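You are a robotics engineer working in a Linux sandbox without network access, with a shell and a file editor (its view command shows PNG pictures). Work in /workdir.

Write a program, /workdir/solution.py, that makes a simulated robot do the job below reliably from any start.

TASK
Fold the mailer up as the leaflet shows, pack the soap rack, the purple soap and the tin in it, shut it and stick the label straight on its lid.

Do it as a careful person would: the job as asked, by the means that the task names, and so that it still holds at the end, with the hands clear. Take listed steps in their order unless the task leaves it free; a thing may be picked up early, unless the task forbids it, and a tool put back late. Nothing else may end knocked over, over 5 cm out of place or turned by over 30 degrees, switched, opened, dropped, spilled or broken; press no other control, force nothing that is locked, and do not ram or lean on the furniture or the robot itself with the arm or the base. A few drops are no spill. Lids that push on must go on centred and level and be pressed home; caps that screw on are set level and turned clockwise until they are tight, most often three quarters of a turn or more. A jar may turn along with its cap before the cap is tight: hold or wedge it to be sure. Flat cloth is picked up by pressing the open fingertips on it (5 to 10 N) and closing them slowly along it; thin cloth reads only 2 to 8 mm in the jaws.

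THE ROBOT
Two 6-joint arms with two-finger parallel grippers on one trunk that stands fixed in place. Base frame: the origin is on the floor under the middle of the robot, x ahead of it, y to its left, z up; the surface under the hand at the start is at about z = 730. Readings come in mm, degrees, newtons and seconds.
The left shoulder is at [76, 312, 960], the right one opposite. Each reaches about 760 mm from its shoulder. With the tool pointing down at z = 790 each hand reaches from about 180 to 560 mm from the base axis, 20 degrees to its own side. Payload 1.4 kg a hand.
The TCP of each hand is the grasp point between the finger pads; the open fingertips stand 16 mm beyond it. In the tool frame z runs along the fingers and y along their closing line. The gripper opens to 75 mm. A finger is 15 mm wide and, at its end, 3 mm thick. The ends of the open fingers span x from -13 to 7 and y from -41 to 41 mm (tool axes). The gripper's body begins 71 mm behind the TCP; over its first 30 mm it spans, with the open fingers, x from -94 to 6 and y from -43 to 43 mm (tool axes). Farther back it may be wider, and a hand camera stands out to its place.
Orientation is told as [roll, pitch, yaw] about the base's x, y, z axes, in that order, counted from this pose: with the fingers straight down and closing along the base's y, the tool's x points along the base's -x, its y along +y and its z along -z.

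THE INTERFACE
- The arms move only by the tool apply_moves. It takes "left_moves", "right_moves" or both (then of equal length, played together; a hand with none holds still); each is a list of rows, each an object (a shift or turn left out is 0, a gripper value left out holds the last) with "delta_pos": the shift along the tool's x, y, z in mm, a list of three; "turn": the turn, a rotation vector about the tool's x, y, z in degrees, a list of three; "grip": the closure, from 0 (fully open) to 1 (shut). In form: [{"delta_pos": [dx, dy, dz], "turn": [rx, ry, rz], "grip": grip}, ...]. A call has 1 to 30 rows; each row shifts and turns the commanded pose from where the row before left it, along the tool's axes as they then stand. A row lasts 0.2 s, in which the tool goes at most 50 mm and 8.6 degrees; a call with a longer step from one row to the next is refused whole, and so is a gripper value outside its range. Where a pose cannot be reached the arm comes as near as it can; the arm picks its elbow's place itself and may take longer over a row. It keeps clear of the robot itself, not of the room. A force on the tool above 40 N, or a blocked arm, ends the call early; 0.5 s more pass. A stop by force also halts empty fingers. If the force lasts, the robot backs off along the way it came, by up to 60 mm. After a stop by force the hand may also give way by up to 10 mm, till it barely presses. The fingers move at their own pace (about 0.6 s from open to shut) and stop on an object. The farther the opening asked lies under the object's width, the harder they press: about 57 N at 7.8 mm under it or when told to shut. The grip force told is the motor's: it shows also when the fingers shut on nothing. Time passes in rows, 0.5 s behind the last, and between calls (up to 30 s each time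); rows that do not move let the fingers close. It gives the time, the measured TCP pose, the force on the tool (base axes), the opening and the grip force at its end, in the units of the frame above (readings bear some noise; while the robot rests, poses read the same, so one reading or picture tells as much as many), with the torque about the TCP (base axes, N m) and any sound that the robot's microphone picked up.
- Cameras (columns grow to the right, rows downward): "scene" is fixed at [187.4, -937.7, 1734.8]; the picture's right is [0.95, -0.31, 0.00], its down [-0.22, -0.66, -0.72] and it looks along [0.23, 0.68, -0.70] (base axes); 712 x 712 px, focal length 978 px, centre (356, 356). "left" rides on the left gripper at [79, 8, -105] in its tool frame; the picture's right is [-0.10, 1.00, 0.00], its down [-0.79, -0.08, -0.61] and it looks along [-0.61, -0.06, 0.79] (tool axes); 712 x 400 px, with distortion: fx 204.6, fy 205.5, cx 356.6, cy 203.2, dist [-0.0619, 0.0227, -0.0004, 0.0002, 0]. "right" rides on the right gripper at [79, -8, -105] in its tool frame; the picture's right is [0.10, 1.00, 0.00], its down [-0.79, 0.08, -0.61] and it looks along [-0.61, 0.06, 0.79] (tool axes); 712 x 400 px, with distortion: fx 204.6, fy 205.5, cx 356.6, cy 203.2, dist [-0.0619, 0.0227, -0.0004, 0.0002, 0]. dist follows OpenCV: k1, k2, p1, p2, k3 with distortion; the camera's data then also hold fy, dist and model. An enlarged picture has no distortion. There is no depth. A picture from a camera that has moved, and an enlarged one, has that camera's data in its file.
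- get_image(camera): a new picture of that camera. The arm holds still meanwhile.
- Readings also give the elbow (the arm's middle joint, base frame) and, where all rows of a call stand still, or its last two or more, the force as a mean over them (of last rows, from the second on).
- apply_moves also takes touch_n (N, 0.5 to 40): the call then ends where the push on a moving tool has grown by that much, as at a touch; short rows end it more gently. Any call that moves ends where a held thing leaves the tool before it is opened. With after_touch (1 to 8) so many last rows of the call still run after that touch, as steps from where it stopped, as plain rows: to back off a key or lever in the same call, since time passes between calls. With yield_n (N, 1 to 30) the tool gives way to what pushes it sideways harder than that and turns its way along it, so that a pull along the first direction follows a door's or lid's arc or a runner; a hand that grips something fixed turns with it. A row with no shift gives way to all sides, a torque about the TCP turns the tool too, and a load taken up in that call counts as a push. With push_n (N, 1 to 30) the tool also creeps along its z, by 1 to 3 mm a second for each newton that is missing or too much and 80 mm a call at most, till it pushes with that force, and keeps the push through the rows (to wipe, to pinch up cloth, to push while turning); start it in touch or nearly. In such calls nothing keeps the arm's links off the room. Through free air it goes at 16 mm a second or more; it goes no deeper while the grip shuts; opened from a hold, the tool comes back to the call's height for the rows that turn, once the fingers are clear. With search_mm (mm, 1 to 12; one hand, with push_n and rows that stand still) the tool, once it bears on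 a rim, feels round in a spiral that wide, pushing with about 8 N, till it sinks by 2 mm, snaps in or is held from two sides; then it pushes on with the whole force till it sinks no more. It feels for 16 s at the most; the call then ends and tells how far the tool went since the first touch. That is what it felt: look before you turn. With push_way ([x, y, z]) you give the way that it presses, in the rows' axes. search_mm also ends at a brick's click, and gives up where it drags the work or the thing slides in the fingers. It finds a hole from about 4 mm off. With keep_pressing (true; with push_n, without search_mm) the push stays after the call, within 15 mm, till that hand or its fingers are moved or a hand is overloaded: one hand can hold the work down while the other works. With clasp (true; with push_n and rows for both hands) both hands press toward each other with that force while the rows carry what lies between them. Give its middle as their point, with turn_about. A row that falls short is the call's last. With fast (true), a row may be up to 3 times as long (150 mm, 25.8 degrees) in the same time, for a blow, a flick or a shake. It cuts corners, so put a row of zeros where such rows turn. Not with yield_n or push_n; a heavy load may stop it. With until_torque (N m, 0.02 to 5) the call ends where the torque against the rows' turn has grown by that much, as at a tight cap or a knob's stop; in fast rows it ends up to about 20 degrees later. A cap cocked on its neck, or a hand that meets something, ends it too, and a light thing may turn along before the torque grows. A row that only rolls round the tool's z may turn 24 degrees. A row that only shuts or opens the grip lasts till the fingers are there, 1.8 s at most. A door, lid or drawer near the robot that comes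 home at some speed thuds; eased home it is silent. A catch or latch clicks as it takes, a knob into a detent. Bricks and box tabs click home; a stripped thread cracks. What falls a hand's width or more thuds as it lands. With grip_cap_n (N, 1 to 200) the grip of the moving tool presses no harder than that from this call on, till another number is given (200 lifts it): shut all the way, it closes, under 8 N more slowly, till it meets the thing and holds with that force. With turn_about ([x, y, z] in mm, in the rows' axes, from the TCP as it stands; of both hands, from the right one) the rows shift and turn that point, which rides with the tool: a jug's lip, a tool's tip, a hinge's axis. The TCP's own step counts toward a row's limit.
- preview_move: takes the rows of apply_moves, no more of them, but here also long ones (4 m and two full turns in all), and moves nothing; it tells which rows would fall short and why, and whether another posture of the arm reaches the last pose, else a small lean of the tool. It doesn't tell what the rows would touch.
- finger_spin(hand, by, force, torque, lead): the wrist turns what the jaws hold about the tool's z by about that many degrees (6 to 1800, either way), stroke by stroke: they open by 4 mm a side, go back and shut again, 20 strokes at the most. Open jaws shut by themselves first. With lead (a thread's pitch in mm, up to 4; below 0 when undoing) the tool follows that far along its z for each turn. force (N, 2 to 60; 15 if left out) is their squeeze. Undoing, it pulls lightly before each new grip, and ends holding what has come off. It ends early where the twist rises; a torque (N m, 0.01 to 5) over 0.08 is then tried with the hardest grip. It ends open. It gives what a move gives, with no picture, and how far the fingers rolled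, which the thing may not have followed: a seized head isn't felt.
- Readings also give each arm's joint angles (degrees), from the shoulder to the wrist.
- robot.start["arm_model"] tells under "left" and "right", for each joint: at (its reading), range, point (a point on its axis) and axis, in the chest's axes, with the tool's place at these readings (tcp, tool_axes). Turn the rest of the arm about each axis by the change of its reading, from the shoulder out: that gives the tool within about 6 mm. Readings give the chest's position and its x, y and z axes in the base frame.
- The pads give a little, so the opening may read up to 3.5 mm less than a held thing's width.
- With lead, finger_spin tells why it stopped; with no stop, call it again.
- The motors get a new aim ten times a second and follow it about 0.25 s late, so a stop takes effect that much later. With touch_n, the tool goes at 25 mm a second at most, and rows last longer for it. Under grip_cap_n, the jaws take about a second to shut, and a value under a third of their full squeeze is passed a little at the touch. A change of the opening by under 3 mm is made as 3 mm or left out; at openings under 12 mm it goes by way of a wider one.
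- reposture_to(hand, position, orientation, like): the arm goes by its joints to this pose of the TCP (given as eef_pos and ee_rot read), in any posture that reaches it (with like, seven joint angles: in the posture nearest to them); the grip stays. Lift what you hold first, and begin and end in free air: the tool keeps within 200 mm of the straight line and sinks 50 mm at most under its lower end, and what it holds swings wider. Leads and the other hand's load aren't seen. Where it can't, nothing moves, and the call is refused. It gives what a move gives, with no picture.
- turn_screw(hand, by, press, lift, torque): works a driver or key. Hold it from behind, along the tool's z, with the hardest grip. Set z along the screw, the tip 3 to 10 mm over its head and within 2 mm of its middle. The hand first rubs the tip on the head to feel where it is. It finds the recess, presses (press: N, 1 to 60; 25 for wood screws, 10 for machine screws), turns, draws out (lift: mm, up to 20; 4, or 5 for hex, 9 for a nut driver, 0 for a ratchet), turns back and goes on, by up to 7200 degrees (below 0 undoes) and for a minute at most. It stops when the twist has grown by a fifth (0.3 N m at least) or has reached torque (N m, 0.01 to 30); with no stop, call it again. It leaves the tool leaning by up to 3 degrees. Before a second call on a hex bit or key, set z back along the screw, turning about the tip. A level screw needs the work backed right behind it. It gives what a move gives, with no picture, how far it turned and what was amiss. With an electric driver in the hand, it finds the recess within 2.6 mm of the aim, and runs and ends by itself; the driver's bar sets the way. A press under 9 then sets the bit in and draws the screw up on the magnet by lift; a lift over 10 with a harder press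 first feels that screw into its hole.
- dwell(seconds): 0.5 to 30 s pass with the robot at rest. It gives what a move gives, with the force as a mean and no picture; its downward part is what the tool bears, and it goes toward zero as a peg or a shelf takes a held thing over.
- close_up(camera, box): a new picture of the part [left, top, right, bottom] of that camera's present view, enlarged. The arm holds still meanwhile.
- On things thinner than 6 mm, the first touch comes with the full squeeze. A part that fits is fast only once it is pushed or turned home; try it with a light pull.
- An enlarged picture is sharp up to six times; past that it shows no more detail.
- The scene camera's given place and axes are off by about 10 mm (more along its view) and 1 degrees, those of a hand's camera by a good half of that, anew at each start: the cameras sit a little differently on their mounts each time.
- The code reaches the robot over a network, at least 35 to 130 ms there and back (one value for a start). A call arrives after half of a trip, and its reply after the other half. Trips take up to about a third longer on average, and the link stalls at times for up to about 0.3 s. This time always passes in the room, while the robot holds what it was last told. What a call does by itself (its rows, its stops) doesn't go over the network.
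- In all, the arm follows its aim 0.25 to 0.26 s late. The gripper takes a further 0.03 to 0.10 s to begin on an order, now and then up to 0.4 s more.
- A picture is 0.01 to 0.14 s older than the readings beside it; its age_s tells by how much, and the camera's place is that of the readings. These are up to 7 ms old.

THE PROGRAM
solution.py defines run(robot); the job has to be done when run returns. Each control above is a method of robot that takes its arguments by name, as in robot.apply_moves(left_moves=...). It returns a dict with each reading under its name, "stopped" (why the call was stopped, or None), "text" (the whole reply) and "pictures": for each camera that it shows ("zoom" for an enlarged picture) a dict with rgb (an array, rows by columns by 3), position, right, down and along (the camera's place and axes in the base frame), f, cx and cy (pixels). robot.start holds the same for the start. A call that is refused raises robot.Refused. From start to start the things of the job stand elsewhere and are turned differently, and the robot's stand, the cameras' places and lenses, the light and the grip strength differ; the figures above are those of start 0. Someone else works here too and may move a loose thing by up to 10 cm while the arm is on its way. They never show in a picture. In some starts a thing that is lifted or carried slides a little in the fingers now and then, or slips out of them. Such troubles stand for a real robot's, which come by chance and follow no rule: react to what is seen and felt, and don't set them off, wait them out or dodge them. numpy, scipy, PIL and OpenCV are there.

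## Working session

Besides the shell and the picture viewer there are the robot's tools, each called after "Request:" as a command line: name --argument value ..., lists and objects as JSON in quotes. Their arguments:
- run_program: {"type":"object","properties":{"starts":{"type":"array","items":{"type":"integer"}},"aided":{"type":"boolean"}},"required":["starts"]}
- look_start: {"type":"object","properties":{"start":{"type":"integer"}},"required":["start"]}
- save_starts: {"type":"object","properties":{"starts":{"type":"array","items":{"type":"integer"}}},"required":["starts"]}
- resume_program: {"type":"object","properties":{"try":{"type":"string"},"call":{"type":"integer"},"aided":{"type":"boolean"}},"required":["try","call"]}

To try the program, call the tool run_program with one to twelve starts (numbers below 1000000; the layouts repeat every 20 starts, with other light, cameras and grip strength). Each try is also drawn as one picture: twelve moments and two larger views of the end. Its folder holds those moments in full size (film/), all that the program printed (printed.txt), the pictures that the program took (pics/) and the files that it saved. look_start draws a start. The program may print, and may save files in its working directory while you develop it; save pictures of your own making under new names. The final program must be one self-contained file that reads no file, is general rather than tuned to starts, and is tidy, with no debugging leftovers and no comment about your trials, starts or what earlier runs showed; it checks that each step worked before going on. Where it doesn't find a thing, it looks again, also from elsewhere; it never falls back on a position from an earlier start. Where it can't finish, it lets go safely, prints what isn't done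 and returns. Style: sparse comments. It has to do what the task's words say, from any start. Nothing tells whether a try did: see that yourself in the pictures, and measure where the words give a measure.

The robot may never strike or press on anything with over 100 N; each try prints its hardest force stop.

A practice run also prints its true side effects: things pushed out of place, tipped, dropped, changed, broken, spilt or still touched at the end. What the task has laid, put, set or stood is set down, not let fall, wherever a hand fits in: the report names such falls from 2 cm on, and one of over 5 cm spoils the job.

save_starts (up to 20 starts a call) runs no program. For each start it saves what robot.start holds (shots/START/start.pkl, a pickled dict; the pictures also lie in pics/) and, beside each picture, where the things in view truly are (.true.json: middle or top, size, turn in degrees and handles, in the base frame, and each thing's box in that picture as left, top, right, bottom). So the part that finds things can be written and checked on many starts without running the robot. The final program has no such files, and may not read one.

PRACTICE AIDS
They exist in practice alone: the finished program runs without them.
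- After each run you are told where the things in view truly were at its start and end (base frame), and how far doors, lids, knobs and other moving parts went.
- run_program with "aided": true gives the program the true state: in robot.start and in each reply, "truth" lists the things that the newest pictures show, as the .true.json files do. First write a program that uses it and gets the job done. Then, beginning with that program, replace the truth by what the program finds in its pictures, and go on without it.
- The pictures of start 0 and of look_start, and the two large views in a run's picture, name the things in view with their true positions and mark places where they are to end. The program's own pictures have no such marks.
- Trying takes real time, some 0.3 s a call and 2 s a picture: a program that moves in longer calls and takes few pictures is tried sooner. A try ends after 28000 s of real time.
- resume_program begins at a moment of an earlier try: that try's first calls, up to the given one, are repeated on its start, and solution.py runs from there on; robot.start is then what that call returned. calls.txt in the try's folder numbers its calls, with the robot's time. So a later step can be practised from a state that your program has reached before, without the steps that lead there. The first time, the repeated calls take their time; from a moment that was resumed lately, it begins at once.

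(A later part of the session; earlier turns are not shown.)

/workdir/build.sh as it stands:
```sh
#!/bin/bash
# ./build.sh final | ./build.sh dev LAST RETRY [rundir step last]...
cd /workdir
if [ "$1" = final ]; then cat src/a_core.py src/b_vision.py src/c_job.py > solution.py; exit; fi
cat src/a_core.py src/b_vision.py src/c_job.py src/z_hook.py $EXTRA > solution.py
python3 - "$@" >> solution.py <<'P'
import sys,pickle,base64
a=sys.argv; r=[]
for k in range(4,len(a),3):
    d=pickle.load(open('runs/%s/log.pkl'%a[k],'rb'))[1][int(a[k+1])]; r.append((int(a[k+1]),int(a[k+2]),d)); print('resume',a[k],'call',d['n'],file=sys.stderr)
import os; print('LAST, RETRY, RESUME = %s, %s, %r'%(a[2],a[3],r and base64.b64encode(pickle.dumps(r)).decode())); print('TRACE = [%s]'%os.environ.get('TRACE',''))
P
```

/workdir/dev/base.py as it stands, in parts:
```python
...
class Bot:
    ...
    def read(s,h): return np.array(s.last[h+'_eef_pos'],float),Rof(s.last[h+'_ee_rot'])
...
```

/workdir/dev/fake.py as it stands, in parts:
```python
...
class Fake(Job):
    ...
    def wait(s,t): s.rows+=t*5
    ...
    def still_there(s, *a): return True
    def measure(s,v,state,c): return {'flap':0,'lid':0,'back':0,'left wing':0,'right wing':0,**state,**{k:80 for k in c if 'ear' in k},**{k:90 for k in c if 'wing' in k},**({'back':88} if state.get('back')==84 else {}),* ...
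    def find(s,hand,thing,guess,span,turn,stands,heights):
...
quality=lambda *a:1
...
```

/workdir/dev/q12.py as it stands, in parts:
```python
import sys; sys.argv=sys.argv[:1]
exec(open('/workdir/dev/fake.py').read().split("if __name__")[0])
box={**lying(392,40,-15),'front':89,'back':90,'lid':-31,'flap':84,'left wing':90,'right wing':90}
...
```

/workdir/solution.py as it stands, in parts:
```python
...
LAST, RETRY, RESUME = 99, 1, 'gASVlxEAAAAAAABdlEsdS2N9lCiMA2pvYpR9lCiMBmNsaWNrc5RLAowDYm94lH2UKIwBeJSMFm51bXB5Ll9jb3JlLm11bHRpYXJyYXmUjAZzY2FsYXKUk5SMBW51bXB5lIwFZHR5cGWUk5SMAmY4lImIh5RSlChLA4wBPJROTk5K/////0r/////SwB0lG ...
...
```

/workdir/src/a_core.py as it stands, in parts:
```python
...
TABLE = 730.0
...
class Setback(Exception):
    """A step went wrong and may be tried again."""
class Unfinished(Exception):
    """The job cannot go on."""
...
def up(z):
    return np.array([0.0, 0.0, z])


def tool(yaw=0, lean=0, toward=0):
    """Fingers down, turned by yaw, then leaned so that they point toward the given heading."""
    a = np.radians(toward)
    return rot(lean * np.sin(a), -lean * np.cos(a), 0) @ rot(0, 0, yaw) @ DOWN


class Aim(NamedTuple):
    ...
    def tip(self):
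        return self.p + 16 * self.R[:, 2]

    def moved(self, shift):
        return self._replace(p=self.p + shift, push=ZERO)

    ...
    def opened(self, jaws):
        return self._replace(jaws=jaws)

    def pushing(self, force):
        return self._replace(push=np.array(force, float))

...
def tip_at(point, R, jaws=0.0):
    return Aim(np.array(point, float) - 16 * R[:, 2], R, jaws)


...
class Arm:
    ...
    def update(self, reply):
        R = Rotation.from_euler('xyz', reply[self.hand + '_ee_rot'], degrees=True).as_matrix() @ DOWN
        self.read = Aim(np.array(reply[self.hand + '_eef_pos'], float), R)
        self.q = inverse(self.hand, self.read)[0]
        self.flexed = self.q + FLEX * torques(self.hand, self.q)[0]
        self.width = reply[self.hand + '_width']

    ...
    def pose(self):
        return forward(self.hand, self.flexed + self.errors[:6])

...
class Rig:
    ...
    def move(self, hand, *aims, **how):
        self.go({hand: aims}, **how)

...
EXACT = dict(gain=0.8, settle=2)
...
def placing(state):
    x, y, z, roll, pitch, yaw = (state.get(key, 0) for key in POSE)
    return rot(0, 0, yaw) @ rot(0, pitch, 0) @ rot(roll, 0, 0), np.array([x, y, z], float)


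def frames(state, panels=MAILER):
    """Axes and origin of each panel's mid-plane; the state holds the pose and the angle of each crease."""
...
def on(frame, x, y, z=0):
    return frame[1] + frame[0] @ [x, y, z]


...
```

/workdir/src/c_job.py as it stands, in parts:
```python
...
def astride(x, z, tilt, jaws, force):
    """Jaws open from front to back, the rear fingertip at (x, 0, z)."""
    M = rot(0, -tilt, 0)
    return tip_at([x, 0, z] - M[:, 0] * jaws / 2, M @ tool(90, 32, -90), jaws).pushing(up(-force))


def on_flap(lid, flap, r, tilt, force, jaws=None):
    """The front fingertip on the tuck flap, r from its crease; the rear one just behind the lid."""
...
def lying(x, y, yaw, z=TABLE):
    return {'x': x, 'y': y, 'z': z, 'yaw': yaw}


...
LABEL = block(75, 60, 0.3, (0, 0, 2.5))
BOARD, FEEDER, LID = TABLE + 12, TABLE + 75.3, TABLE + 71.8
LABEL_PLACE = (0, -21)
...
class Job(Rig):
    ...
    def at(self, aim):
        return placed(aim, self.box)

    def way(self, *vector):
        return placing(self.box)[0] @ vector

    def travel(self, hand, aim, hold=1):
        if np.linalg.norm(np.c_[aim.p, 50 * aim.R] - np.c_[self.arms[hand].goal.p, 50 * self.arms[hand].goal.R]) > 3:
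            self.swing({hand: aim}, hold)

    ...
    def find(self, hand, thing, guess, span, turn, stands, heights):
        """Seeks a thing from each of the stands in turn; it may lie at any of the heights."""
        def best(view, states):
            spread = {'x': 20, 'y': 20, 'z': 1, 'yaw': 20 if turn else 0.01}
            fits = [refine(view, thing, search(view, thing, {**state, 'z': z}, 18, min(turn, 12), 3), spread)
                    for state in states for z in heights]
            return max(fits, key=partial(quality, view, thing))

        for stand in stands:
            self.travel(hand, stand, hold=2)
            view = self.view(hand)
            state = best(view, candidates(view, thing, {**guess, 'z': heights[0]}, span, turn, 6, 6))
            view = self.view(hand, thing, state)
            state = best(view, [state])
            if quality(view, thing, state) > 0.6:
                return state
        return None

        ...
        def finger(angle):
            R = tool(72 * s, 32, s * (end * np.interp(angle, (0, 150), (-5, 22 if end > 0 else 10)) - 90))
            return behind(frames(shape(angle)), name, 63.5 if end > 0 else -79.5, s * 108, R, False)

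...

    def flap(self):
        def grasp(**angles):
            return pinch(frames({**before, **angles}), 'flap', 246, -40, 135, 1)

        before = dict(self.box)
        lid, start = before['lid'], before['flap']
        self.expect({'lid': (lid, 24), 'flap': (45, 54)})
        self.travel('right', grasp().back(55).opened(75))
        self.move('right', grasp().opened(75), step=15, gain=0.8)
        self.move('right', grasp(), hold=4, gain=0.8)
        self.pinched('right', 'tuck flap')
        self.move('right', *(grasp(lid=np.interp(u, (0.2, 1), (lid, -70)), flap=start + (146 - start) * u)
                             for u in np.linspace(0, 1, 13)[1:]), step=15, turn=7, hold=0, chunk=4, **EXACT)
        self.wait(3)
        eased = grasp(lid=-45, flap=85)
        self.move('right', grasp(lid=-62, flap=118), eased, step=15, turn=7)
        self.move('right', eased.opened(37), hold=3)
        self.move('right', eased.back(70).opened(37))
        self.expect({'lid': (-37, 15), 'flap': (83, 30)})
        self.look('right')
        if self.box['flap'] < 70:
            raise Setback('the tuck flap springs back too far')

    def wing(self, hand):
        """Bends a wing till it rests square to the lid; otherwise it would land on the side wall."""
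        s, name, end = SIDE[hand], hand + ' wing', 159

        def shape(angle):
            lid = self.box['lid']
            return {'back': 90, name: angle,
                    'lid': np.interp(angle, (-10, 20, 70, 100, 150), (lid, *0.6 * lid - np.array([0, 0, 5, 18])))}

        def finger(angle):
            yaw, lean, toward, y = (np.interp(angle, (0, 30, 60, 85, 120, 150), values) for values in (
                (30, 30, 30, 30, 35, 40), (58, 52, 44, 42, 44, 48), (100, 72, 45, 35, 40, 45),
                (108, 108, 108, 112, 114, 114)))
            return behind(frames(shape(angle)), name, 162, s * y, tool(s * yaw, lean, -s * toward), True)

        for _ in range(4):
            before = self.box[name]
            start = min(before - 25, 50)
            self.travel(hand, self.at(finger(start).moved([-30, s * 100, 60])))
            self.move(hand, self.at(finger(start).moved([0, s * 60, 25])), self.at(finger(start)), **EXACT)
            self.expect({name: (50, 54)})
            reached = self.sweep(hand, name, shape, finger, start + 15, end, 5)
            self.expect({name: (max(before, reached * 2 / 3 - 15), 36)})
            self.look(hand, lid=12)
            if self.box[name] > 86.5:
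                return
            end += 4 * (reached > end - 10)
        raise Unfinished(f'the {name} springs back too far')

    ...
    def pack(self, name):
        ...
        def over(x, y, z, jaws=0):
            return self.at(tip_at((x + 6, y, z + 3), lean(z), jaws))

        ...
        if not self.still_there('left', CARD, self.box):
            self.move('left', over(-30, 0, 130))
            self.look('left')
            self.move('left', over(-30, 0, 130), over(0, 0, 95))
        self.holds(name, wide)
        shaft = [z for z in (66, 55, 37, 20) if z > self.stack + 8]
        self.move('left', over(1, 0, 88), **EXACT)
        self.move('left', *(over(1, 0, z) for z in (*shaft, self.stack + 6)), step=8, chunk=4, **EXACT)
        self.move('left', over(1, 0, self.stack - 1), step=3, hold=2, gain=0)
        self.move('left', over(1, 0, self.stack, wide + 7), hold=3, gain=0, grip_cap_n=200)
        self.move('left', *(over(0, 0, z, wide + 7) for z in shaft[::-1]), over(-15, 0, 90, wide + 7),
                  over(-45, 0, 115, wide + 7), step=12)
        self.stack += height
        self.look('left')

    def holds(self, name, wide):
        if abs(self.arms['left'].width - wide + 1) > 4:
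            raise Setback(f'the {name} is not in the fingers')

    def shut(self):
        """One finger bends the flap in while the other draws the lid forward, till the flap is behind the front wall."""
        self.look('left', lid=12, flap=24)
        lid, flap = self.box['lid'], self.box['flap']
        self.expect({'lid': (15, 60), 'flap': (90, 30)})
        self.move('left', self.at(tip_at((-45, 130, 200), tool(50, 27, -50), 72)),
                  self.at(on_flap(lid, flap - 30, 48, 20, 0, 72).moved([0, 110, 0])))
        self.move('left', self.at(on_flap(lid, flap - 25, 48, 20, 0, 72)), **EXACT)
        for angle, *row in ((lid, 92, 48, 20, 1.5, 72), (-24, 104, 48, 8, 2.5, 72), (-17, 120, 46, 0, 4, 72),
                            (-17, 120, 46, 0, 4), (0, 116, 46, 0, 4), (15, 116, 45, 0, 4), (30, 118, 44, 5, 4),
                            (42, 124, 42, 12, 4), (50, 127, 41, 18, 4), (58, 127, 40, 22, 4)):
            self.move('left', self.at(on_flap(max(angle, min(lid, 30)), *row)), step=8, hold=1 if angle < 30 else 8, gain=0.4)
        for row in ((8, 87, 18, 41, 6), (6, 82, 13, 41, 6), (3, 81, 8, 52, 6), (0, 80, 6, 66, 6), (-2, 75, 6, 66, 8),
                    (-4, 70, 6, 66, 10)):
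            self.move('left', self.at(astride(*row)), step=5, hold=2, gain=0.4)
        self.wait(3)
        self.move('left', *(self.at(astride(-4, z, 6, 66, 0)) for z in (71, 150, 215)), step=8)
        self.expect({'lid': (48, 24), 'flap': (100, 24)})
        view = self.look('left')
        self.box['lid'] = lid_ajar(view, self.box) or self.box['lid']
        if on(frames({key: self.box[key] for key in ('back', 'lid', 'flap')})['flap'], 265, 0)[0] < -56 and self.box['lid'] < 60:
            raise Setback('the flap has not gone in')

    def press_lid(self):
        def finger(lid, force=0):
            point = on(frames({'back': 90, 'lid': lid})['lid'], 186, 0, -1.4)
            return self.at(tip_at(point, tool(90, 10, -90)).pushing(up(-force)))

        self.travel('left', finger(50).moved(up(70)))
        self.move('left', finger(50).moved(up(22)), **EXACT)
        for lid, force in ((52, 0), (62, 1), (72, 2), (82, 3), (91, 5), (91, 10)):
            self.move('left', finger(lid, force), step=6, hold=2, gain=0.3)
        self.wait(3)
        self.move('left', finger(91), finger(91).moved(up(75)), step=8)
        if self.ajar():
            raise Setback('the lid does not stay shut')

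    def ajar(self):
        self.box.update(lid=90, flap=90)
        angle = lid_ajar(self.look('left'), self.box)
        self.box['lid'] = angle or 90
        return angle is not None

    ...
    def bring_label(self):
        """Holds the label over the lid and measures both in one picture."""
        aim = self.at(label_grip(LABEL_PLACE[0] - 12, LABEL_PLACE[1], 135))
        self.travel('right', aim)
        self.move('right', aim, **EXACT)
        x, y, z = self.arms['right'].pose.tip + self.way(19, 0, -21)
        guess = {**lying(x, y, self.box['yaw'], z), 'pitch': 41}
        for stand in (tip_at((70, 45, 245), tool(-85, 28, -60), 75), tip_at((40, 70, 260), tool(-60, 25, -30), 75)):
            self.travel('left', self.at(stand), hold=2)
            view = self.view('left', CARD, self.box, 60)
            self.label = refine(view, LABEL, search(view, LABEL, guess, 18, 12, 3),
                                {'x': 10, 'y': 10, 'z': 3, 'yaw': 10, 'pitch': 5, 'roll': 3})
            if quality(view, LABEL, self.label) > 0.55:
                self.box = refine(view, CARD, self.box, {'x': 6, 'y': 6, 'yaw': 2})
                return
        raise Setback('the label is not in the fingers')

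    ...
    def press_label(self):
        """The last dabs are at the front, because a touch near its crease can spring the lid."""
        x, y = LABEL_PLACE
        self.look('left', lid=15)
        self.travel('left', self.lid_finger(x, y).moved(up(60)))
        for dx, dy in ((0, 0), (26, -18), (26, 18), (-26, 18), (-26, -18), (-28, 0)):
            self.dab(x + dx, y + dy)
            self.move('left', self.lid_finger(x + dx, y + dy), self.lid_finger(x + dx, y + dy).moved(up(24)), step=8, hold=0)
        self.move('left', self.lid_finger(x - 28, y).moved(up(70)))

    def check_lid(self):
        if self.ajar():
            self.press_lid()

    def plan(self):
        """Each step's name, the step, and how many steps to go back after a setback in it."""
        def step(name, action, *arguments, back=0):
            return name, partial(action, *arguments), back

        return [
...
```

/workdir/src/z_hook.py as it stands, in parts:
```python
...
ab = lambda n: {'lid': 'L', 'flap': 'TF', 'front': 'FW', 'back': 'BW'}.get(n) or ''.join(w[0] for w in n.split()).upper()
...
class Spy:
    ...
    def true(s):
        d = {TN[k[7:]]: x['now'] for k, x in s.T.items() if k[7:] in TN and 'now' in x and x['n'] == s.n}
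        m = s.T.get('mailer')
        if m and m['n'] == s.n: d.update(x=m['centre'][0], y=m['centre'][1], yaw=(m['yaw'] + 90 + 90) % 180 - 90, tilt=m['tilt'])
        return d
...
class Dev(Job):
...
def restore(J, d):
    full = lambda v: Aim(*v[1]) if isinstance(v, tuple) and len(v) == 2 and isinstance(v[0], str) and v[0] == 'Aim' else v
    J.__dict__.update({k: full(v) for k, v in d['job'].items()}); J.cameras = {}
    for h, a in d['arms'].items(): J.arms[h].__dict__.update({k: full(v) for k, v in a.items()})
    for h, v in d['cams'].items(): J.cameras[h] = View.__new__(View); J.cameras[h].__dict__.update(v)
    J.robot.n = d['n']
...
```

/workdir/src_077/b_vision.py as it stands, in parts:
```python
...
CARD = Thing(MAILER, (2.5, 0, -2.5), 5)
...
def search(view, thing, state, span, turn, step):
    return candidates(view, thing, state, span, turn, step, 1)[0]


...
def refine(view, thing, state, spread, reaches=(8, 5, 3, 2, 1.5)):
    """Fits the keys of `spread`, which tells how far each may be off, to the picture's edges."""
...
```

```bash
cd /workdir && cut -c1-210 runs/078_start10/exp.txt | sed -E 's/ (LFE|RFE|LO|RO|RBE|LBE)[0-9.]+//g'
```

```text
first [482] BW91.1 TF88.5 FW89.3 LI85.9 LT93.5 LW89.9 L91.2 X382.0 Y48.0 tip[-27.4  87.  227.5]
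0 above [484] BW91.1 TF88.5 FW89.3 LI85.9 LT93.5 LW89.9 L91.2 RT94.6 RW94.7 X382.0 Y48.0 tip[-26.2   0.4  99.8]
0 press [485] BW91.1 TF88.1 FW89.2 LI85.9 LT93.5 LW89.9 L91.5 RW94.7 X382.0 Y49.0 tip[-30.5   3.2  67.3]
0 wait [486] BW91.1 TF88.1 FW89.2 LI85.9 LT93.5 LW89.9 L91.5 RW94.7 X382.0 Y49.0 tip[-30.5   3.2  67.3]
0 off [487] BW91.1 TF100.7 FW89.3 LI85.9 LT93.5 LW89.9 L77.1 RT94.6 RW94.7 X382.0 Y48.0 tip[-24.5  -0.1 145.9]
1 above [489] BW91.1 TF100.7 FW89.3 LI85.9 LT93.5 LW89.9 L77.1 RT94.6 RW94.7 X382.0 Y48.0 tip[-25.1  -0.6  98.8]
1 press [490] BW91.1 TF88.1 FW89.2 LI85.9 LT93.5 LW89.9 L91.5 RW94.7 X382.0 Y48.0 tip[-27.7   1.4  67.6]
1 wait [491] BW91.1 TF88.1 FW89.2 LI85.9 LT93.5 LW89.9 L91.5 RW94.7 X382.0 Y48.0 tip[-27.7   1.4  67.6]
1 rel [492] BW91.1 TF88.1 FW89.2 LI85.9 LT93.5 LW89.9 L91.5 RW94.7 X382.0 Y48.0 tip[-25.8  -0.1  69.7]
1 rel [493] BW91.1 TF88.3 FW89.3 LI85.9 LT93.5 LW89.9 L91.3 RW94.7 X382.0 Y48.0 tip[-23.3  -1.1  71.4]
1 rel [494] BW91.1 TF88.4 FW89.3 LI85.9 LT93.5 LW89.9 L91.2 RT94.6 X382.0 Y48.0 tip[-23.8  -1.3  73.4]
1 rel [495] BW91.1 TF88.4 FW89.3 LI85.9 LT93.5 LW89.9 L91.2 RT94.6 X382.0 Y48.0 tip[-24.7  -1.2  76.5]
1 rel [496] BW91.1 TF88.4 FW89.3 LI85.9 LT93.5 LW89.9 L91.2 RT94.6 RW94.7 X382.0 Y48.0 tip[-24.6  -0.6  80.6]
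1 rel [497] BW91.1 TF88.4 FW89.3 LI85.9 LT93.5 LW89.9 L91.2 RT94.6 RW94.7 X382.0 Y48.0 tip[-23.7  -1.1  84.9]
1 off [498] BW91.1 TF88.4 FW89.3 LI85.9 LT93.5 LW89.9 L91.2 RT94.6 RW94.7 X382.0 Y48.0 tip[-23.9  -0.8 146.9]
2 above [500] BW91.1 TF88.4 FW89.3 LI85.9 LT93.5 LW89.9 L91.2 RT94.6 RW94.7 X382.0 Y48.0 tip[-25.8  -1.2  98.5]
2 press [501] BW91.1 TF88.1 FW89.2 LI85.9 LT93.5 LW89.9 L91.5 RW94.7 X382.0 Y49.0 tip[-29.1   3.1  67. ]
2 wait [502] BW91.1 TF88.1 FW89.2 LI85.9 LT93.5 LW89.9 L91.5 RW94.7 X382.0 Y49.0 tip[-29.1   3.1  67. ]
2 off [503] BW91.1 TF100.6 FW89.3 LI85.9 LT93.5 LW89.9 L77.1 RT94.6 RW94.7 X382.0 Y49.0 tip[-24.3  -0.5 145.9]
3 above [507] BW91.1 TF100.6 FW89.3 LI85.9 LT93.5 LW89.9 L77.1 RT94.6 RW94.7 X382.0 Y49.0 tip[-25.3  -0.2  99.6]
3 press [508] BW91.1 TF88.1 FW89.2 LI85.9 LT93.5 LW89.9 L91.5 RW94.7 X382.0 Y49.0 tip[-28.4   2.8  68.4]
3 wait [509] BW91.1 TF88.1 FW89.2 LI85.9 LT93.5 LW89.9 L91.5 RW94.7 X382.0 Y49.0 tip[-28.4   2.8  68.4]
3 rel [510] BW91.1 TF88.1 FW89.3 LI85.9 LT93.5 LW89.9 L91.5 RW94.7 X382.0 Y49.0 tip[-27.    1.4  69.9]
3 rel [511] BW91.1 TF89.0 FW89.3 LI85.9 LT93.5 LW89.9 L90.7 RT94.6 RW94.7 X382.0 Y48.0 tip[-24.1  -0.2  71.6]
3 rel [512] BW91.0 TF91.6 FW89.3 LI85.9 LT93.5 LW89.9 L88.0 RT94.6 RW94.7 X382.0 Y48.0 tip[-23.1  -0.3  75. ]
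3 rel [513] BW91.0 TF93.8 FW89.3 LI85.9 LT93.5 LW89.9 L85.7 RT94.6 RW94.7 X382.0 Y48.0 tip[-23.3  -0.6  77.5]
3 rel [514] BW91.0 TF96.5 FW89.3 LI85.9 LT93.5 LW89.9 L82.6 RT94.6 RW94.7 X382.0 Y48.0 tip[-24.3  -0.7  81.6]
3 rel [515] BW91.0 TF98.9 FW89.3 LI85.9 LT93.5 LW89.9 L79.6 RT94.6 RW94.7 X382.0 Y48.0 tip[-25.5   0.   85.7]
3 off [516] BW91.0 TF98.9 FW89.4 LI85.9 LT93.5 LW89.9 L79.5 RT94.6 RW94.7 X382.0 Y48.0 tip[-24.7  -1.  146. ]
4 above [520] TF98.9 FW89.4 LI85.9 LT93.5 LW89.9 L79.5 RT94.6 RW94.7 X382.0 Y48.0 tip[-36.4   0.7  99.3]
4 press [521] BW91.1 TF88.1 FW89.2 LI85.9 LT93.5 LW89.9 L91.5 RW94.7 X382.0 Y50.0 tip[-40.5   4.   67.2]
4 wait [522] BW91.1 TF88.1 FW89.2 LI85.9 LT93.5 LW89.9 L91.5 RW94.7 X382.0 Y50.0 tip[-40.5   4.   67.2]
4 off [523] BW91.1 TF88.4 FW89.3 LI85.9 LT93.5 LW89.9 L91.2 RT94.6 RW94.7 X382.0 Y50.0 tip[-32.9   0.5 146.6]
5 above [525] BW91.1 TF88.4 FW89.3 LI85.9 LT93.5 LW89.9 L91.2 RT94.6 RW94.7 X382.0 Y50.0 tip[-9.5 -0.2 98.8]
5 press [526] BW91.1 TF88.1 FW89.2 LI85.9 LT93.5 LW89.9 L91.5 RT94.6 RW94.7 X382.0 Y50.0 tip[-11.8   2.1  68.1]
5 wait [527] BW91.1 TF88.1 FW89.2 LI85.9 LT93.5 LW89.9 L91.5 RT94.6 RW94.7 X382.0 Y50.0 tip[-11.8   2.2  68. ]
5 rel [528] BW91.1 TF88.1 FW89.2 LI85.9 LT93.5 LW89.9 L91.5 RT94.6 RW94.7 X382.0 Y50.0 tip[-9.7  0.8 70. ]
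5 rel [529] BW91.1 TF88.7 FW89.3 LI85.9 LT93.5 LW89.9 L91.0 RT94.6 RW94.7 X382.0 Y50.0 tip[-4.7 -1.6 73.8]
5 rel [530] BW91.1 TF93.0 FW89.3 LI85.9 LT93.5 LW89.9 L86.6 RT94.6 RW94.7 X382.0 Y50.0 tip[-4.5 -1.3 75.7]
5 rel [531] BW91.1 TF95.5 FW89.3 LI85.9 LT93.5 LW89.9 L83.7 RT94.6 RW94.7 X382.0 Y50.0 tip[-4.3 -1.2 78.2]
5 rel [532] BW91.1 TF97.8 FW89.3 LI85.9 LT93.5 LW89.9 L80.9 RT94.6 RW94.7 X382.0 Y50.0 tip[-6.6 -1.1 80.9]
5 rel [533] BW91.1 TF98.3 FW89.3 LI85.9 LT93.5 LW89.9 L80.3 RT94.6 RW94.7 X382.0 Y50.0 tip[-8.4 -0.2 85. ]
5 off [534] BW91.1 TF99.0 FW89.3 LI85.9 LT93.5 LW89.9 L79.4 RT94.6 RW94.7 X382.0 Y50.0 tip[ -7.5  -0.  146.6]
6 above [536] BW91.1 TF99.0 FW89.3 LI85.9 LT93.5 LW89.9 L79.4 RT94.6 RW94.7 X382.0 Y50.0 tip[15.8  0.  98.9]
6 press [537] BW91.1 TF88.1 FW89.2 LI85.9 LT93.5 LW89.9 L91.5 RT94.6 RW94.7 X382.0 Y50.0 tip[15.6  1.5 69. ]
6 wait [538] BW91.1 TF88.1 FW89.2 LI85.9 LT93.5 LW89.9 L91.5 RT94.6 RW94.7 X382.0 Y50.0 tip[15.5  1.5 68.9]
6 off [539] BW91.1 TF100.7 FW89.3 LI85.9 LT93.5 LW89.9 L77.1 RT94.6 RW94.7 X382.0 Y50.0 tip[ 18.7  -0.7 145.6]
7 above [543] BW91.1 TF100.7 FW89.3 LI85.9 LT93.5 LW89.9 L77.1 RW94.7 X382.0 Y50.0 tip[-27.9  -0.3  99.1]
7 press [544] BW91.1 TF88.1 FW89.2 LI85.9 LT93.5 LW89.9 L91.5 X382.0 Y50.0 tip[-31.7   2.1  70.4]
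7 rel [545] BW91.1 TF88.1 FW89.2 LI85.9 LT93.5 LW89.9 L91.5 X382.0 Y50.0 tip[-31.1   0.7  72.5]
7 rel [546] BW91.1 TF88.8 FW89.3 LI85.9 LT93.5 LW89.9 L90.9 X382.0 Y50.0 tip[-28.4  -0.6  74.1]
7 rel [547] BW91.1 TF90.0 FW89.3 LI85.9 LT93.5 LW89.9 L89.6 X382.0 Y50.0 tip[-28.9  -0.8  76.3]
7 rel [548] BW91.1 TF92.3 FW89.3 LI85.9 LT93.5 LW89.9 L87.3 RW94.7 X382.0 Y50.0 tip[-29.1  -0.7  78.6]
7 rel [549] BW91.1 TF95.2 FW89.3 LI85.9 LT93.5 LW89.9 L84.1 RW94.7 X382.0 Y50.0 tip[-28.8  -0.9  82.7]
7 rel [550] BW91.1 TF98.5 FW89.3 LI85.9 LT93.5 LW89.9 L80.1 RW94.7 X382.0 Y50.0 tip[-29.6  -0.5  87.9]
7 off [551] BW91.0 TF100.6 FW89.3 LI85.9 LT93.5 LW89.9 L77.2 RT94.6 RW94.7 X382.0 Y50.0 tip[-25.9  -1.3 145.5]
8 above [555] BW91.0 TF100.6 FW89.3 LI85.9 LT93.5 LW89.9 L77.2 RT94.6 RW94.7 X382.0 Y50.0 tip[ 22.5  -1.  101.4]
8 press [556] BW91.1 TF88.1 FW89.2 LI85.9 LT93.5 LW89.9 L91.5 X382.0 Y50.0 tip[17.5  2.8 72.4]
8 off [557] BW91.1 TF88.6 FW89.3 LI85.9 LT93.5 LW89.9 L91.0 RT94.6 X382.0 Y50.0 tip[ 22.6  -1.8 146.4]
9 above [559] BW91.1 TF88.6 FW89.3 LI85.9 LT93.5 LW89.9 L91.0 RT94.6 X382.0 Y50.0 tip[-27.9  -0.4  98.7]
9 press [560] BW91.1 TF88.1 FW89.2 LI85.9 LT93.5 LW89.9 L91.5 X382.0 Y50.0 tip[-28.5   1.6  69.5]
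9 rel [561] BW91.1 TF88.1 FW89.2 LI85.9 LT93.5 LW89.9 L91.5 X382.0 Y50.0 tip[-27.2   0.   71.9]
9 rel [562] BW91.1 TF88.5 FW89.3 LI85.9 LT93.5 LW89.9 L91.1 X382.0 Y50.0 tip[-22.7  -1.7  75.3]
9 rel [563] BW91.1 TF90.6 FW89.3 LI85.9 LT93.5 LW89.9 L89.1 RW94.7 X382.0 Y50.0 tip[-22.2  -2.4  76.1]
9 rel [564] BW91.1 TF92.0 FW89.3 LI85.9 LT93.5 LW89.9 L87.6 RW94.7 X382.0 Y50.0 tip[-23.4  -1.7  78. ]
9 rel [565] BW91.1 TF94.4 FW89.3 LI85.9 LT93.5 LW89.9 L85.0 RW94.7 X382.0 Y50.0 tip[-24.3  -1.6  81.3]
9 rel [566] BW91.1 TF97.4 FW89.3 LI85.9 LT93.5 LW89.9 L81.5 RW94.7 X382.0 Y50.0 tip[-25.1  -1.7  85.5]
9 off [567] BW91.1 TF100.8 FW89.4 LI85.9 LT93.5 LW89.9 L76.9 RT94.6 RW94.7 X382.0 Y50.0 tip[-25.3  -1.7 146.5]
10 above [571] TF100.8 FW89.4 LI85.9 LT93.5 LW89.9 L76.9 RT94.6 RW94.7 X382.0 Y50.0 tip[-34.8   1.1  98.6]
10 press [572] BW91.1 TF88.1 FW89.2 LI85.9 LT93.4 LW89.9 L91.5 X382.0 Y50.0 tip[-39.8   1.4  70.2]
10 off [573] TF99.6 FW89.3 LI85.9 LT93.4 LW89.9 L78.6 RT94.6 RW94.7 X382.0 Y50.0 tip[-33.   -0.9 144.8]
```

```bash
cd /workdir && for s in 3 7 10 13 15; do echo "== $s: $(grep -E '^(29|3[0-5])\.' runs/077_start$s/trace.txt | grep -v withdra | python3 -c "
import sys,re
out=[];last=None
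for l in sys.stdin:
    m=re.search(r' L(-?\d+)',l); st=l.split('.')[0]
    if st!=last: out.append('|%s:'%st); last=st
    if m and (not out or out[-1]!=m.group(1)): out.append(m.group(1))
print(' '.join(out))")"; grep -E '^(18|27|28)\.' runs/077_start$s/trace.txt | grep -oE ' TF[0-9]+' | uniq | tr -d '\n' | sed 's/TF//g'; echo; done
```

```text
== 3: |29: 91 92 91 |30: 91 |31: 91 |32: 91 78 77 85 87 88 92 91 |33: 91 92 91 92 91 92 91 92 91 92 91 92 91 |34: 91 |35:
 11 44 72 95 120 143 144 146 87 85 78 82 98 107 130 131 122 120 124 128 130 134 135 122 107 100
== 7: |29: 54 53 62 74 86 92 91 |30: |31: 91 |32: 91 77 79 82 83 84 85 87 88 89 77 |33: 77 92 91 92 91 92 91 92 91 92 91 |34: 91 |35:
 10 45 72 99 122 148 86 85 79 102 112 132 122 121 126 128 132 134 136 125 110 104 111
== 10: |29: 53 69 70 71 84 89 77 81 88 92 77 82 87 92 77 80 87 92 91 |30: |31: 91 |32: 91 88 77 78 82 83 84 92 77 |33: 77 92 91 92 91 92 77 92 90 77 92 77 92 91 |34: 91 |35:
 10 44 72 97 122 147 87 86 84 81 96 109 130 123 121 125 130 132 136 124 110 105 111
== 13: |29: 91 92 91 |30: 91 |31: 91 |32: 91 78 79 82 84 85 89 92 91 |33: 91 92 91 92 91 92 91 92 91 92 91 92 91 |34: 91 |35: 91
 12 48 73 97 121 145 144 85 84 83 86 83 97 109 130 128 121 119 118 124 128 129 134 136 125 110
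== 15: |29: 62 72 70 69 84 90 92 91 |30: 91 |31: 91 |32: 91 78 87 90 92 91 |33: 91 92 91 92 91 92 91 92 91 92 91 92 91 |34: 91 |35: 91
 5 17 62 110 144 143 142 84 83 75 73 97 112 132 131 124 123 128 131 134 136 137 124 109 101 109
```

```bash
cd /workdir && cat > dev/x1.py <<'P'
def experiment(J):
    def show(tag):
        t = J.robot.true(); A = J.arms['left']; B = placing(J.box)
        if 'x' in t: J.box.update(x=t['x'], y=t['y'], yaw=t['yaw'])
        line = '%s [%d] %s tip%s' % (tag, J.robot.n, ' '.join('%s%s' % (ab(k), round(v, 1)) for k, v in sorted(t.items()) if k in ('x', 'y', 'lid', 'back', 'front', 'flap')), ((A.pose.tip - B[1]) @ B[0]).round(1))
        open('exp.txt', 'a').write(line + '\n'); return t.get('lid')
    try: J.press_lid()
    except Setback as e: print('!!', e)
    print('after press_lid', show('first'))
    R = tool(90, 10, -90); out = {}
    for k, (x, force, dx, side) in enumerate([(-20, 10, -10, 0)] * 5 + [(-20, 10, 8, 0)] * 3 + [(-20, 6, -6, -1.5)] * 5 + [(-20, 10, -16, -3)] * 4):
        f = J.at(tip_at((x, 0, 71), R)); d = J.way(dx, 0, 0); h = J.way(side, 0, 0)
        J.travel('left', f.moved(up(45))); J.move('left', f.moved(up(28)), gain=0.8); a = show('%d above' % k)
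        J.move('left', f, f.pushing(up(-force)), step=5, hold=2, gain=0); b = show('%d press' % k)
        J.move('left', f.moved(d / 2).pushing(h + up(-force / 2)), f.moved(d).pushing(h), f.moved(1.5 * d + up(12)), f.moved(1.5 * d + up(45)), step=8, gain=0)
        out.setdefault((x, force, dx, side), []).append((a, show('%d off' % k)))
    for k, v in out.items(): print(k, v)
def run(robot):
    J = Dev(Spy(robot, 0)); d = pickle.loads(base64.b64decode(RESUME))[0][2]; restore(J, d); J.step = 'x'; J.robot.J = J; J.robot.i = 27
    experiment(J)
P
EXTRA=dev/x1.py ./build.sh dev 99 1 077_start10 29 99; for s in 3 13; do grep -E '^32\.' runs/077_start$s/trace.txt | sed -E 's/ (LI|LT|RT|RI|RW|LW)[0-9]+//g' | cut -c1-150 | head -14; done
```

```text
32.500 lay_lab:1272 393,43,-12 t0 L91 r@[-18 -31 127] e[1 -7 -3] w0.1 f[2 7 -2] lab[8. -31. 101.] y0 t43
32.501 lay_lab:1272 393,43,-12 t0 L91 r@[-19 -20 135] e[0 3 6] w0.1 f[-1 -8 0] lab[8. -19. 112.] y0 t41
32.502 lay_lab:1272 393,43,-12 t0 L91 r@[-19 -26 124] e[-1 -3 -5] w0.1 f[1 0 2] lab[5. -25. 100.] y0 t43
32.503 lay_lab:1275 393,43,-12 t0 L91 r@[-18 -22 119] e[1 2 2] w0.1 f[-1 1 3] lab[7. -20. 97.] y1 t41
32.504 lay_lab:1275 393,43,-12 t0 TF100 L78 r@[-19 -25 116] e[-1 -1 -1] w0.1 f[-2 -10 0] lab[8. -24. 96.] y0 t36
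32.505 lay_lab:1275 393,43,-12 t0 TF101 L77 r@[-25 -22 108] e[0 2 0] w0.1 f[0 -1 3] lab[6. -21. 92.] y0 t28
32.506 lay_lab:1275 393,43,-12 t0 TF101 L77 r@[-27 -27 107] e[-1 -3 -1] w0.1 f[0 2 1] lab[6. -26. 92.] y0 t26
32.507 lay_lab:1275 393,44,-12 t0 TF101 L77 r@[-29 -22 100] e[2 1 2] w0.1 f[2 0 3] lab[5. -22. 88.] y0 t15
32.508 lay_lab:1275 392,43,-12 t0 TF100 L77 r@[-30 -23 98] e[0 0 0] w0.1 f[-2 -8 2] lab[4. -23. 87.] y0 t10
32.509 lay_lab:1275 392,43,-12 t0 TF95 L85 r@[-33 -23 90] e[1 1 3] w0.1 f[2 -4 5] lab[3. -23. 83.] y0 t4
32.510 lay_lab:1275 392,43,-12 t0 TF95 L85 r@[-32 -23 91] e[2 1 3] w0.1 f[1 1 2] lab[3. -23. 83.] y0 t4
32.511 lay_lab:1275 392,43,-12 t0 TF92 L87 r@[-33 -22 87] e[1 1 3] w0.1 f[1 1 4] lab[3. -23. 81.] y0 t1
32.512 lay_lab:1275 392,43,-12 t0 TF92 L87 r@[-34 -23 87] e[1 0 3] w0.1 f[0 -9 3] lab[1. -23. 81.] y0 t2
32.513 lay_lab:1276 391,43,-12 t0 L88 l@[31 80 130] e[-1 1 -1] w0.0 f[1 0 2] lab[2. -22. 81.] y0 t2
32.506 lay_lab:1272 363,48,-13 t0 L91 r@[-9 -25 127] e[2 0 0] w0.3 f[1 10 -1] lab[8. -21. 106.] y1 t42
32.507 lay_lab:1272 363,48,-13 t0 L91 r@[-10 -25 126] e[0 0 -1] w0.3 f[2 9 -2] lab[9. -22. 105.] y1 t42
32.508 lay_lab:1275 363,48,-13 t0 L91 r@[-10 -24 116] e[0 1 1] w0.3 f[0 0 3] lab[9. -21. 96.] y1 t41
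32.509 lay_lab:1275 363,48,-13 t0 TF100 L78 r@[-14 -26 107] e[3 -1 -1] w0.3 f[1 0 2] lab[10. -23. 92.] y0 t30
32.510 lay_lab:1275 363,48,-13 t0 TF100 L78 r@[-16 -25 107] e[1 -1 0] w0.3 f[-1 -9 1] lab[7. -23. 92.] y1 t30
32.511 lay_lab:1275 363,48,-13 t0 TF100 L78 r@[-21 -25 100] e[1 -1 1] w0.3 f[0 0 3] lab[4. -23. 89.] y1 t21
32.512 lay_lab:1275 363,48,-13 t0 TF100 L79 r@[-24 -25 93] e[2 0 4] w0.3 f[1 -1 3] lab[4. -23. 86.] y1 t8
32.513 lay_lab:1275 362,48,-13 t0 TF97 L82 r@[-25 -25 90] e[1 -1 1] w0.3 f[0 -10 2] lab[4. -23. 84.] y0 t8
32.514 lay_lab:1275 362,49,-13 t0 TF95 L84 r@[-26 -25 88] e[0 0 0] w0.3 f[2 -1 4] lab[2. -23. 83.] y0 t5
32.515 lay_lab:1276 362,49,-13 t0 TF95 L85 l@[29 82 129] e[-2 3 -3] w0.0 f[0 -1 2] lab[2. -23. 82.] y0 t4
32.516 dab:1291 362,49,-13 t0 TF94 L85 l@[20 -20 95] e[-2 1 -1] w0.0 f[0 1 4] lab[2. -23. 82.] y0 t4
32.517 dab:1291 362,49,-13 t0 TF94 L85 l@[24 -21 96] e[2 0 0] w0.0 f[-7 3 0] lab[2. -23. 82.] y0 t4
32.518 dab:1291 362,49,-13 t0 TF94 L85 l@[25 -21 97] e[3 0 1] w0.0 f[3 -1 0] lab[2. -22. 82.] y0 t4
32.519 dab:1292 361,49,-13 t0 L89 l@[18 -19 74] e[-4 2 2] w0.0 f[-1 -1 10] lab[3. -22. 80.] y0 t0resume 077_start10 call 468
```

Request:
resume_program --try "077_start10" --call 468 --aided true

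```text
start 10: the program ran to its end; ended at 905 s after 82 calls; force stops 0; side effects: none; picture: runs/079_start10/film.png
truly, at the start (base frame, mm): mailer middle [411.0, -102.0, 731.0], turned -58.0 degrees; soap rack middle [549.0, 253.0, 750.0], turned -96.0 degrees; mailer inside top [415.0, -100.0, 733.0], turned -58.0 degrees; purple soap middle [379.0, 263.0, 750.0], turned -89.0 degrees; tin middle [464.0, 258.0, 750.0], turned -103.0 degrees; label middle [453.0, -390.0, 806.0], turned -90.0 degrees; mailer front wall middle [343.0, -144.0, 731.0], turned to -0.0 degrees (shut 90.0, open 0.0); mailer left front ear middle [292.0, -59.0, 731.0], turned to -0.0 degrees (shut 90.0, open 0.0); mailer right front ear middle [397.0, -229.0, 731.0], turned to -0.0 degrees (shut 90.0, open 0.0); mailer left outer wall middle [349.0, -2.0, 731.0], turned to -0.0 degrees (shut 90.0, open 0.0); mailer right outer wall middle [473.0, -203.0, 731.0], turned to -0.0 degrees (shut 90.0, open 0.0); mailer left wall top middle [329.0, 30.0, 731.0], turned to -0.0 degrees (shut 90.0, open 0.0); mailer back wall middle [480.0, -60.0, 731.0], turned to -0.0 degrees (shut 90.0, open 0.0); mailer right wall top middle [493.0, -235.0, 731.0], turned to -0.0 degrees (shut 90.0, open 0.0); mailer left inner wall middle [310.0, 62.0, 731.0], turned to -0.0 degrees (shut 90.0, open 0.0); mailer left back ear middle [426.0, 24.0, 731.0], turned to 0.0 degrees (shut 90.0, open 0.0)
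truly, at the end (base frame, mm): mailer middle [305.0, 63.0, 731.0], turned -94.0 degrees; mailer inside top [309.0, 63.0, 733.0], turned -94.0 degrees; label middle [453.0, -390.0, 806.0], turned -90.0 degrees; mailer lid middle [306.0, 63.0, 809.0], turned to 77.4 degrees (shut 90.0, open 0.0); mailer tuck flap middle [263.0, 66.0, 787.0], turned to 100.4 degrees (shut 90.0, open 0.0); mailer front wall middle [259.0, 67.0, 766.0], turned to 89.3 degrees (shut 90.0, open 0.0); mailer left wall top middle [311.0, 143.0, 800.0], turned to 93.4 degrees (shut 90.0, open 0.0); mailer left lid wing middle [308.0, 135.0, 785.0], turned to 89.8 degrees (shut 90.0, open 0.0); mailer right wall top middle [299.0, -17.0, 800.0], turned to 94.5 degrees (shut 90.0, open 0.0); mailer right lid wing middle [297.0, -6.0, 785.0], turned to 94.7 degrees (shut 90.0, open 0.0); mailer left front ear middle [285.0, 145.0, 765.0], turned to 89.4 degrees (shut 90.0, open 0.0); mailer left inner wall middle [311.0, 139.0, 766.0], turned to 86.0 degrees (shut 90.0, open 0.0); mailer back wall middle [350.0, 60.0, 766.0], turned to 91.1 degrees (shut 90.0, open 0.0); mailer left outer wall middle [311.0, 147.0, 766.0], turned to 89.6 degrees (shut 90.0, open 0.0); mailer right front ear middle [273.0, -15.0, 765.0], turned to 89.4 degrees (shut 90.0, open 0.0); mailer right inner wall middle [299.0, -13.0, 766.0], turned to 84.9 degrees (shut 90.0, open 0.0)
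truly, parts that move: mailer front wall turns from 90 (shut) to 0 (open) degrees: -0 at the start, -0 to 89.8 on the way, 89.3 at the end; mailer left front ear turns from 90 (shut) to 0 (open) degrees: -0 at the start, -0 to 89.4 on the way, 89.4 at the end; mailer right front ear turns from 90 (shut) to 0 (open) degrees: -0 at the start, -0 to 89.4 on the way, 89.4 at the end; mailer left outer wall turns from 90 (shut) to 0 (open) degrees: -0 at the start, -0 to 89.6 on the way, 89.6 at the end; mailer right outer wall turns from 90 (shut) to 0 (open) degrees: -0 at the start, -0 to -0 on the way, -0 at the end; mailer left wall top turns from 90 (shut) to 0 (open) degrees: -0 at the start, -0 to 93.5 on the way, 93.4 at the end; mailer back wall turns from 90 (shut) to 0 (open) degrees: -0 at the start, -0 to 91.1 on the way, 91.1 at the end; mailer right wall top turns from 90 (shut) to 0 (open) degrees: -0 at the start, -0 to 94.6 on the way, 94.5 at the end
  [482] q0.85 d-1,+0,-1.5 LW86/90
after press_lid 91.2
(-20, 10, -10, 0) [(91.2, 78.9), (78.9, 78.8), (78.8, 79.4), (79.4, 91.0), (91.0, 79.8)]
(-20, 10, 8, 0) [(79.8, 77.2), (77.2, 77.0), (77.0, 77.1)]
(-20, 6, -6, -1.5) [(77.1, 77.0), (77.0, 79.2), (79.2, 77.0), (77.0, 77.2), (77.2, 91.0)]
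(-20, 10, -16, -3) [(91.0, 78.7), (78.7, 77.0), (77.0, 77.0), (77.0, 77.4)]
```

```bash
cd /workdir; cat > dev/q13.py <<'P'
for f in ('a_core','b_vision','c_job'): exec(open('/workdir/src/%s.py'%f).read())
np.set_printoptions(suppress=True,precision=1)
def sh(a):
    w=a.R[:,1]*np.sign(a.R[0,1]); return 'mid %s rear %s front %s jaws %.1f'%(a.tip[::2],(a.tip+w*a.jaws/2)[::2],(a.tip-w*a.jaws/2)[::2],a.jaws)
for r in ((-17,120,46,0,4),(0,116,46,0,4),(15,116,45,0,4),(30,118,44,5,4),(42,124,42,12,4),(50,127,41,18,4),(58,127,40,22,4)):
    print(r,sh(on_flap(*r))); r2=(r[0],r[1]-10,*r[2:]); print('   ',r2,sh(on_flap(*r2)))
for r in ((8, 87, 18, 41, 6), (6, 82, 13, 41, 6), (3, 81, 8, 52, 6), (0, 80, 6, 66, 6)): print(r,sh(astride(*r)))
for L,T in ((51,132),(54,135),(51,121),(54,121),(54,111)):
    F=frames({'back':91,'lid':L,'flap':T}); print(L,T,'ridge',on(F['lid'],202.5,0,-1.4)[::2],'flap r40',on(F['flap'],242.5,0,-1.4)[::2],'tip',on(F['flap'],265.7,0,-1.4)[::2])
P
python3 dev/q13.py
```

```text
(-17, 120, 46, 0, 4) mid [ 49.5 145.6] rear [ 72.9 145.6] front [ 26.1 145.6] jaws 46.8
    (-17, 110, 46, 0, 4) mid [ 49.  153.5] rear [ 72.9 153.5] front [ 25.2 153.5] jaws 47.6
(0, 116, 46, 0, 4) mid [ 25.2 139.5] rear [ 46.9 139.5] front [  3.5 139.5] jaws 43.4
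    (0, 106, 46, 0, 4) mid [ 23.9 147.1] rear [ 46.9 147.1] front [  0.9 147.1] jaws 46.0
(15, 116, 45, 0, 4) mid [  9.8 126.9] rear [ 31.8 126.9] front [-12.2 126.9] jaws 44.0
    (15, 106, 45, 0, 4) mid [  6.7 133.4] rear [ 30.1 133.4] front [-16.6 133.4] jaws 46.6
(30, 118, 44, 5, 4) mid [ -0.5 112. ] rear [ 22. 114.] front [-23. 110.] jaws 45.1
    (30, 108, 44, 5, 4) mid [ -5.  116.9] rear [ 19. 119.] front [-29.  114.8] jaws 48.2
(42, 124, 42, 12, 4) mid [-4.  99.8] rear [ 16.9 104.3] front [-24.9  95.4] jaws 42.7
    (42, 114, 42, 12, 4) mid [ -9.  102.8] rear [ 13.8 107.7] front [-31.7  98. ] jaws 46.6
(50, 127, 41, 18, 4) mid [-5.8 92.5] rear [13.8 98.8] front [-25.5  86.1] jaws 41.3
    (50, 117, 41, 18, 4) mid [-10.9  94.4] rear [ 10.8 101.4] front [-32.5  87.3] jaws 45.5
(58, 127, 40, 22, 4) mid [-7.4 85. ] rear [12.1 92.9] front [-27.   77.1] jaws 42.3
    (58, 117, 40, 22, 4) mid [-12.4  86. ] rear [ 9.2 94.8] front [-34.   77.3] jaws 46.6
(8, 87, 18, 41, 6) mid [-11.5  80.7] rear [ 8. 87.] front [-31.   74.3] jaws 41.0
(6, 82, 13, 41, 6) mid [-14.   77.4] rear [ 6. 82.] front [-33.9  72.8] jaws 41.0
(3, 81, 8, 52, 6) mid [-22.7  77.4] rear [ 3. 81.] front [-48.5  73.8] jaws 52.0
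(0, 80, 6, 66, 6) mid [-32.8  76.6] rear [ 0. 80.] front [-65.6  73.1] jaws 66.0
51 132 ridge [-24.2 125.7] flap r40 [-23.7  84.6] tip [-22.   61.4]
54 135 ridge [-27. 122.] flap r40 [-22.2  81.2] tip [-18.2  58.4]
51 121 ridge [-24.2 125.7] flap r40 [-31.3  85. ] tip [-34.1  62. ]
54 121 ridge [-27. 122.] flap r40 [-32.   81.1] tip [-33.6  57.9]
54 111 ridge [-27. 122.] flap r40 [-38.8  82.4] tip [-44.4  59.9]
```

```bash
cd /workdir && python3 - <<'P'
p='src/c_job.py'; s=open(p).read()
def rep(a,b,n=1):
    global s
    assert s.count(a)>=1,a
    if n==1: assert s.count(a)==1,(s.count(a),a)
    s=s.replace(a,b)
rep("""    def flap(self):
""","""    def flap(self):
        \"\"\"Bends the lid back and the tuck flap in, but not square: its spring is what keeps the lid shut.\"\"\"
""")
rep("flap=start + (146 - start) * u","flap=start + (120 - start) * u")
rep("""        eased = grasp(lid=-45, flap=85)
        self.move('right', grasp(lid=-62, flap=118), eased, step=15, turn=7)""","""        eased = grasp(lid=-45, flap=70)
        self.move('right', grasp(lid=-62, flap=97), eased, step=15, turn=7)""")
rep("'flap': (83, 30)","'flap': (68, 30)")
rep("if self.box['flap'] < 70:","if self.box['flap'] < 52:")
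a=s.index("        for angle, *row in ((lid, 92"); b=s.index("        self.wait(3)\n        self.move('left', *(self.at(astride")
s=s[:a]+'''        for angle, *row in ((lid + 3, flap + 10, 52, 20, 1, 72), (-27, 92, 50, 14, 2, 72), (-22, 104, 48, 8, 2.5, 72),
                            (-17, 119, 46, 0, 4, 72), (-17, 119, 46, 0, 4), (0, 114, 46, 0, 4), (15, 113, 45, 0, 4),
                            (30, 114, 44, 5, 4), (42, 118, 42, 12, 4), (50, 119, 41, 18, 4), (58, 118, 40, 22, 4)):
            angle = max(angle, min(lid, 30))
            self.move('left', self.at(on_flap(angle, *row)), step=8, hold=1 if angle < 30 else 8, gain=0.4)
        for row in ((5, 89, 18, 47, 6), (3, 84, 13, 48, 6), (1, 81, 8, 56, 6), (0, 80, 6, 66, 6), (-2, 75, 6, 66, 8),
                    (-4, 70, 6, 66, 10)):
            self.move('left', self.at(astride(*row)), step=5, hold=2, gain=0.4)
'''+s[b:]
rep("""        self.travel('left', finger(50).moved(up(70)))
        self.move('left', finger(50).moved(up(22)), **EXACT)
        for lid, force in ((52, 0), (62, 1), (72, 2), (82, 3), (91, 5), (91, 10)):
            self.move('left', finger(lid, force), step=6, hold=2, gain=0.3)
        self.wait(3)
        self.move('left', finger(91), finger(91).moved(up(75)), step=8)
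        if self.ajar():
            raise Setback('the lid does not stay shut')
""","""        for _ in range(4):
            self.travel('left', finger(50).moved(up(70)))
            self.move('left', finger(50).moved(up(22)), **EXACT)
            for lid, force in ((52, 0), (62, 1), (72, 2), (82, 3), (91, 5), (91, 10)):
                self.move('left', finger(lid, force), step=6, hold=2, gain=0.3)
            self.wait(3)
            self.move('left', finger(91), finger(91).moved(up(75)), step=8)
            if not self.ajar():
                return
        raise Setback('the lid does not stay shut')
""")
rep("""        for stand in (tip_at((70, 45, 245), tool(-85, 28, -60), 75), tip_at((40, 70, 260), tool(-60, 25, -30), 75)):
            self.travel('left', self.at(stand), hold=2)
            view = self.view('left', CARD, self.box, 60)
            self.label = refine(view, LABEL, search(view, LABEL, guess, 18, 12, 3),
""","""        for point, R, span in (((70, 45, 245), tool(-85, 28, -60), 18), ((40, 70, 260), tool(-60, 25, -30), 30)):
            self.travel('left', self.at(tip_at(point, R, 75)), hold=2)
            view = self.view('left', CARD, self.box, 60)
            self.label = refine(view, LABEL, search(view, LABEL, guess, span, span - 6, 3),
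""")
rep("""        \"\"\"The last dabs are at the front, because a touch near its crease can spring the lid.\"\"\"
""","")
rep("""    def check_lid(self):
        if self.ajar():
            self.press_lid()
""","""    def check_lid(self):
        if self.ajar():
            self.press_lid()
        view = self.view('left', CARD, self.box)
        guess = lying(*placing(self.box)[1][:2] + self.way(*LABEL_PLACE, 0)[:2], self.box['yaw'], LID - 2)
        label = refine(view, LABEL, search(view, LABEL, guess, 18, 12, 3), {'x': 10, 'y': 10, 'yaw': 10})
        if quality(view, LABEL, label) < 0.4:
            raise Unfinished('the label does not show on the lid')
""")
rep("""        self.move('left', over(1, 0, self.stack - 1), step=3, hold=2, gain=0)
""","""        self.move('left', over(1, 0, self.stack - 1), step=3, hold=2, gain=0)
        self.holds(name, wide)
        if self.arms['left'].pose.tip[2] > TABLE + self.stack + 16:
            self.move('left', *(over(0, 0, z) for z in shaft[::-1]), over(-20, 0, 105), over(-20, 150, 110), step=12)
            self.travel('left', aim.moved(up(60)).opened(0))
            self.move('left', aim.opened(0), step=8, gain=0.8)
            raise Setback(f'the {name} does not go down into the mailer')
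""")
rep("if quality(view, thing, state) > 0.6:","if quality(view, thing, state) > 0.7:")
open(p,'w').write(s)
p='dev/fake.py'; s=open(p).read()
s=s.replace("""**({'lid':90,'flap':90} if state.get("lid")==75""","""**({'lid':90,'flap':90} if state.get("lid")==75""")
open(p,'w').write(s)
P
python3 dev/fake.py 2 '[16,17,20,26]' 1 2>&1 | tail -50
```

```text
1 wing:516 l  n6 m26 b207 z45,91 g184 {} {'BOARD': 17}
1 time 615.4000000000001
```

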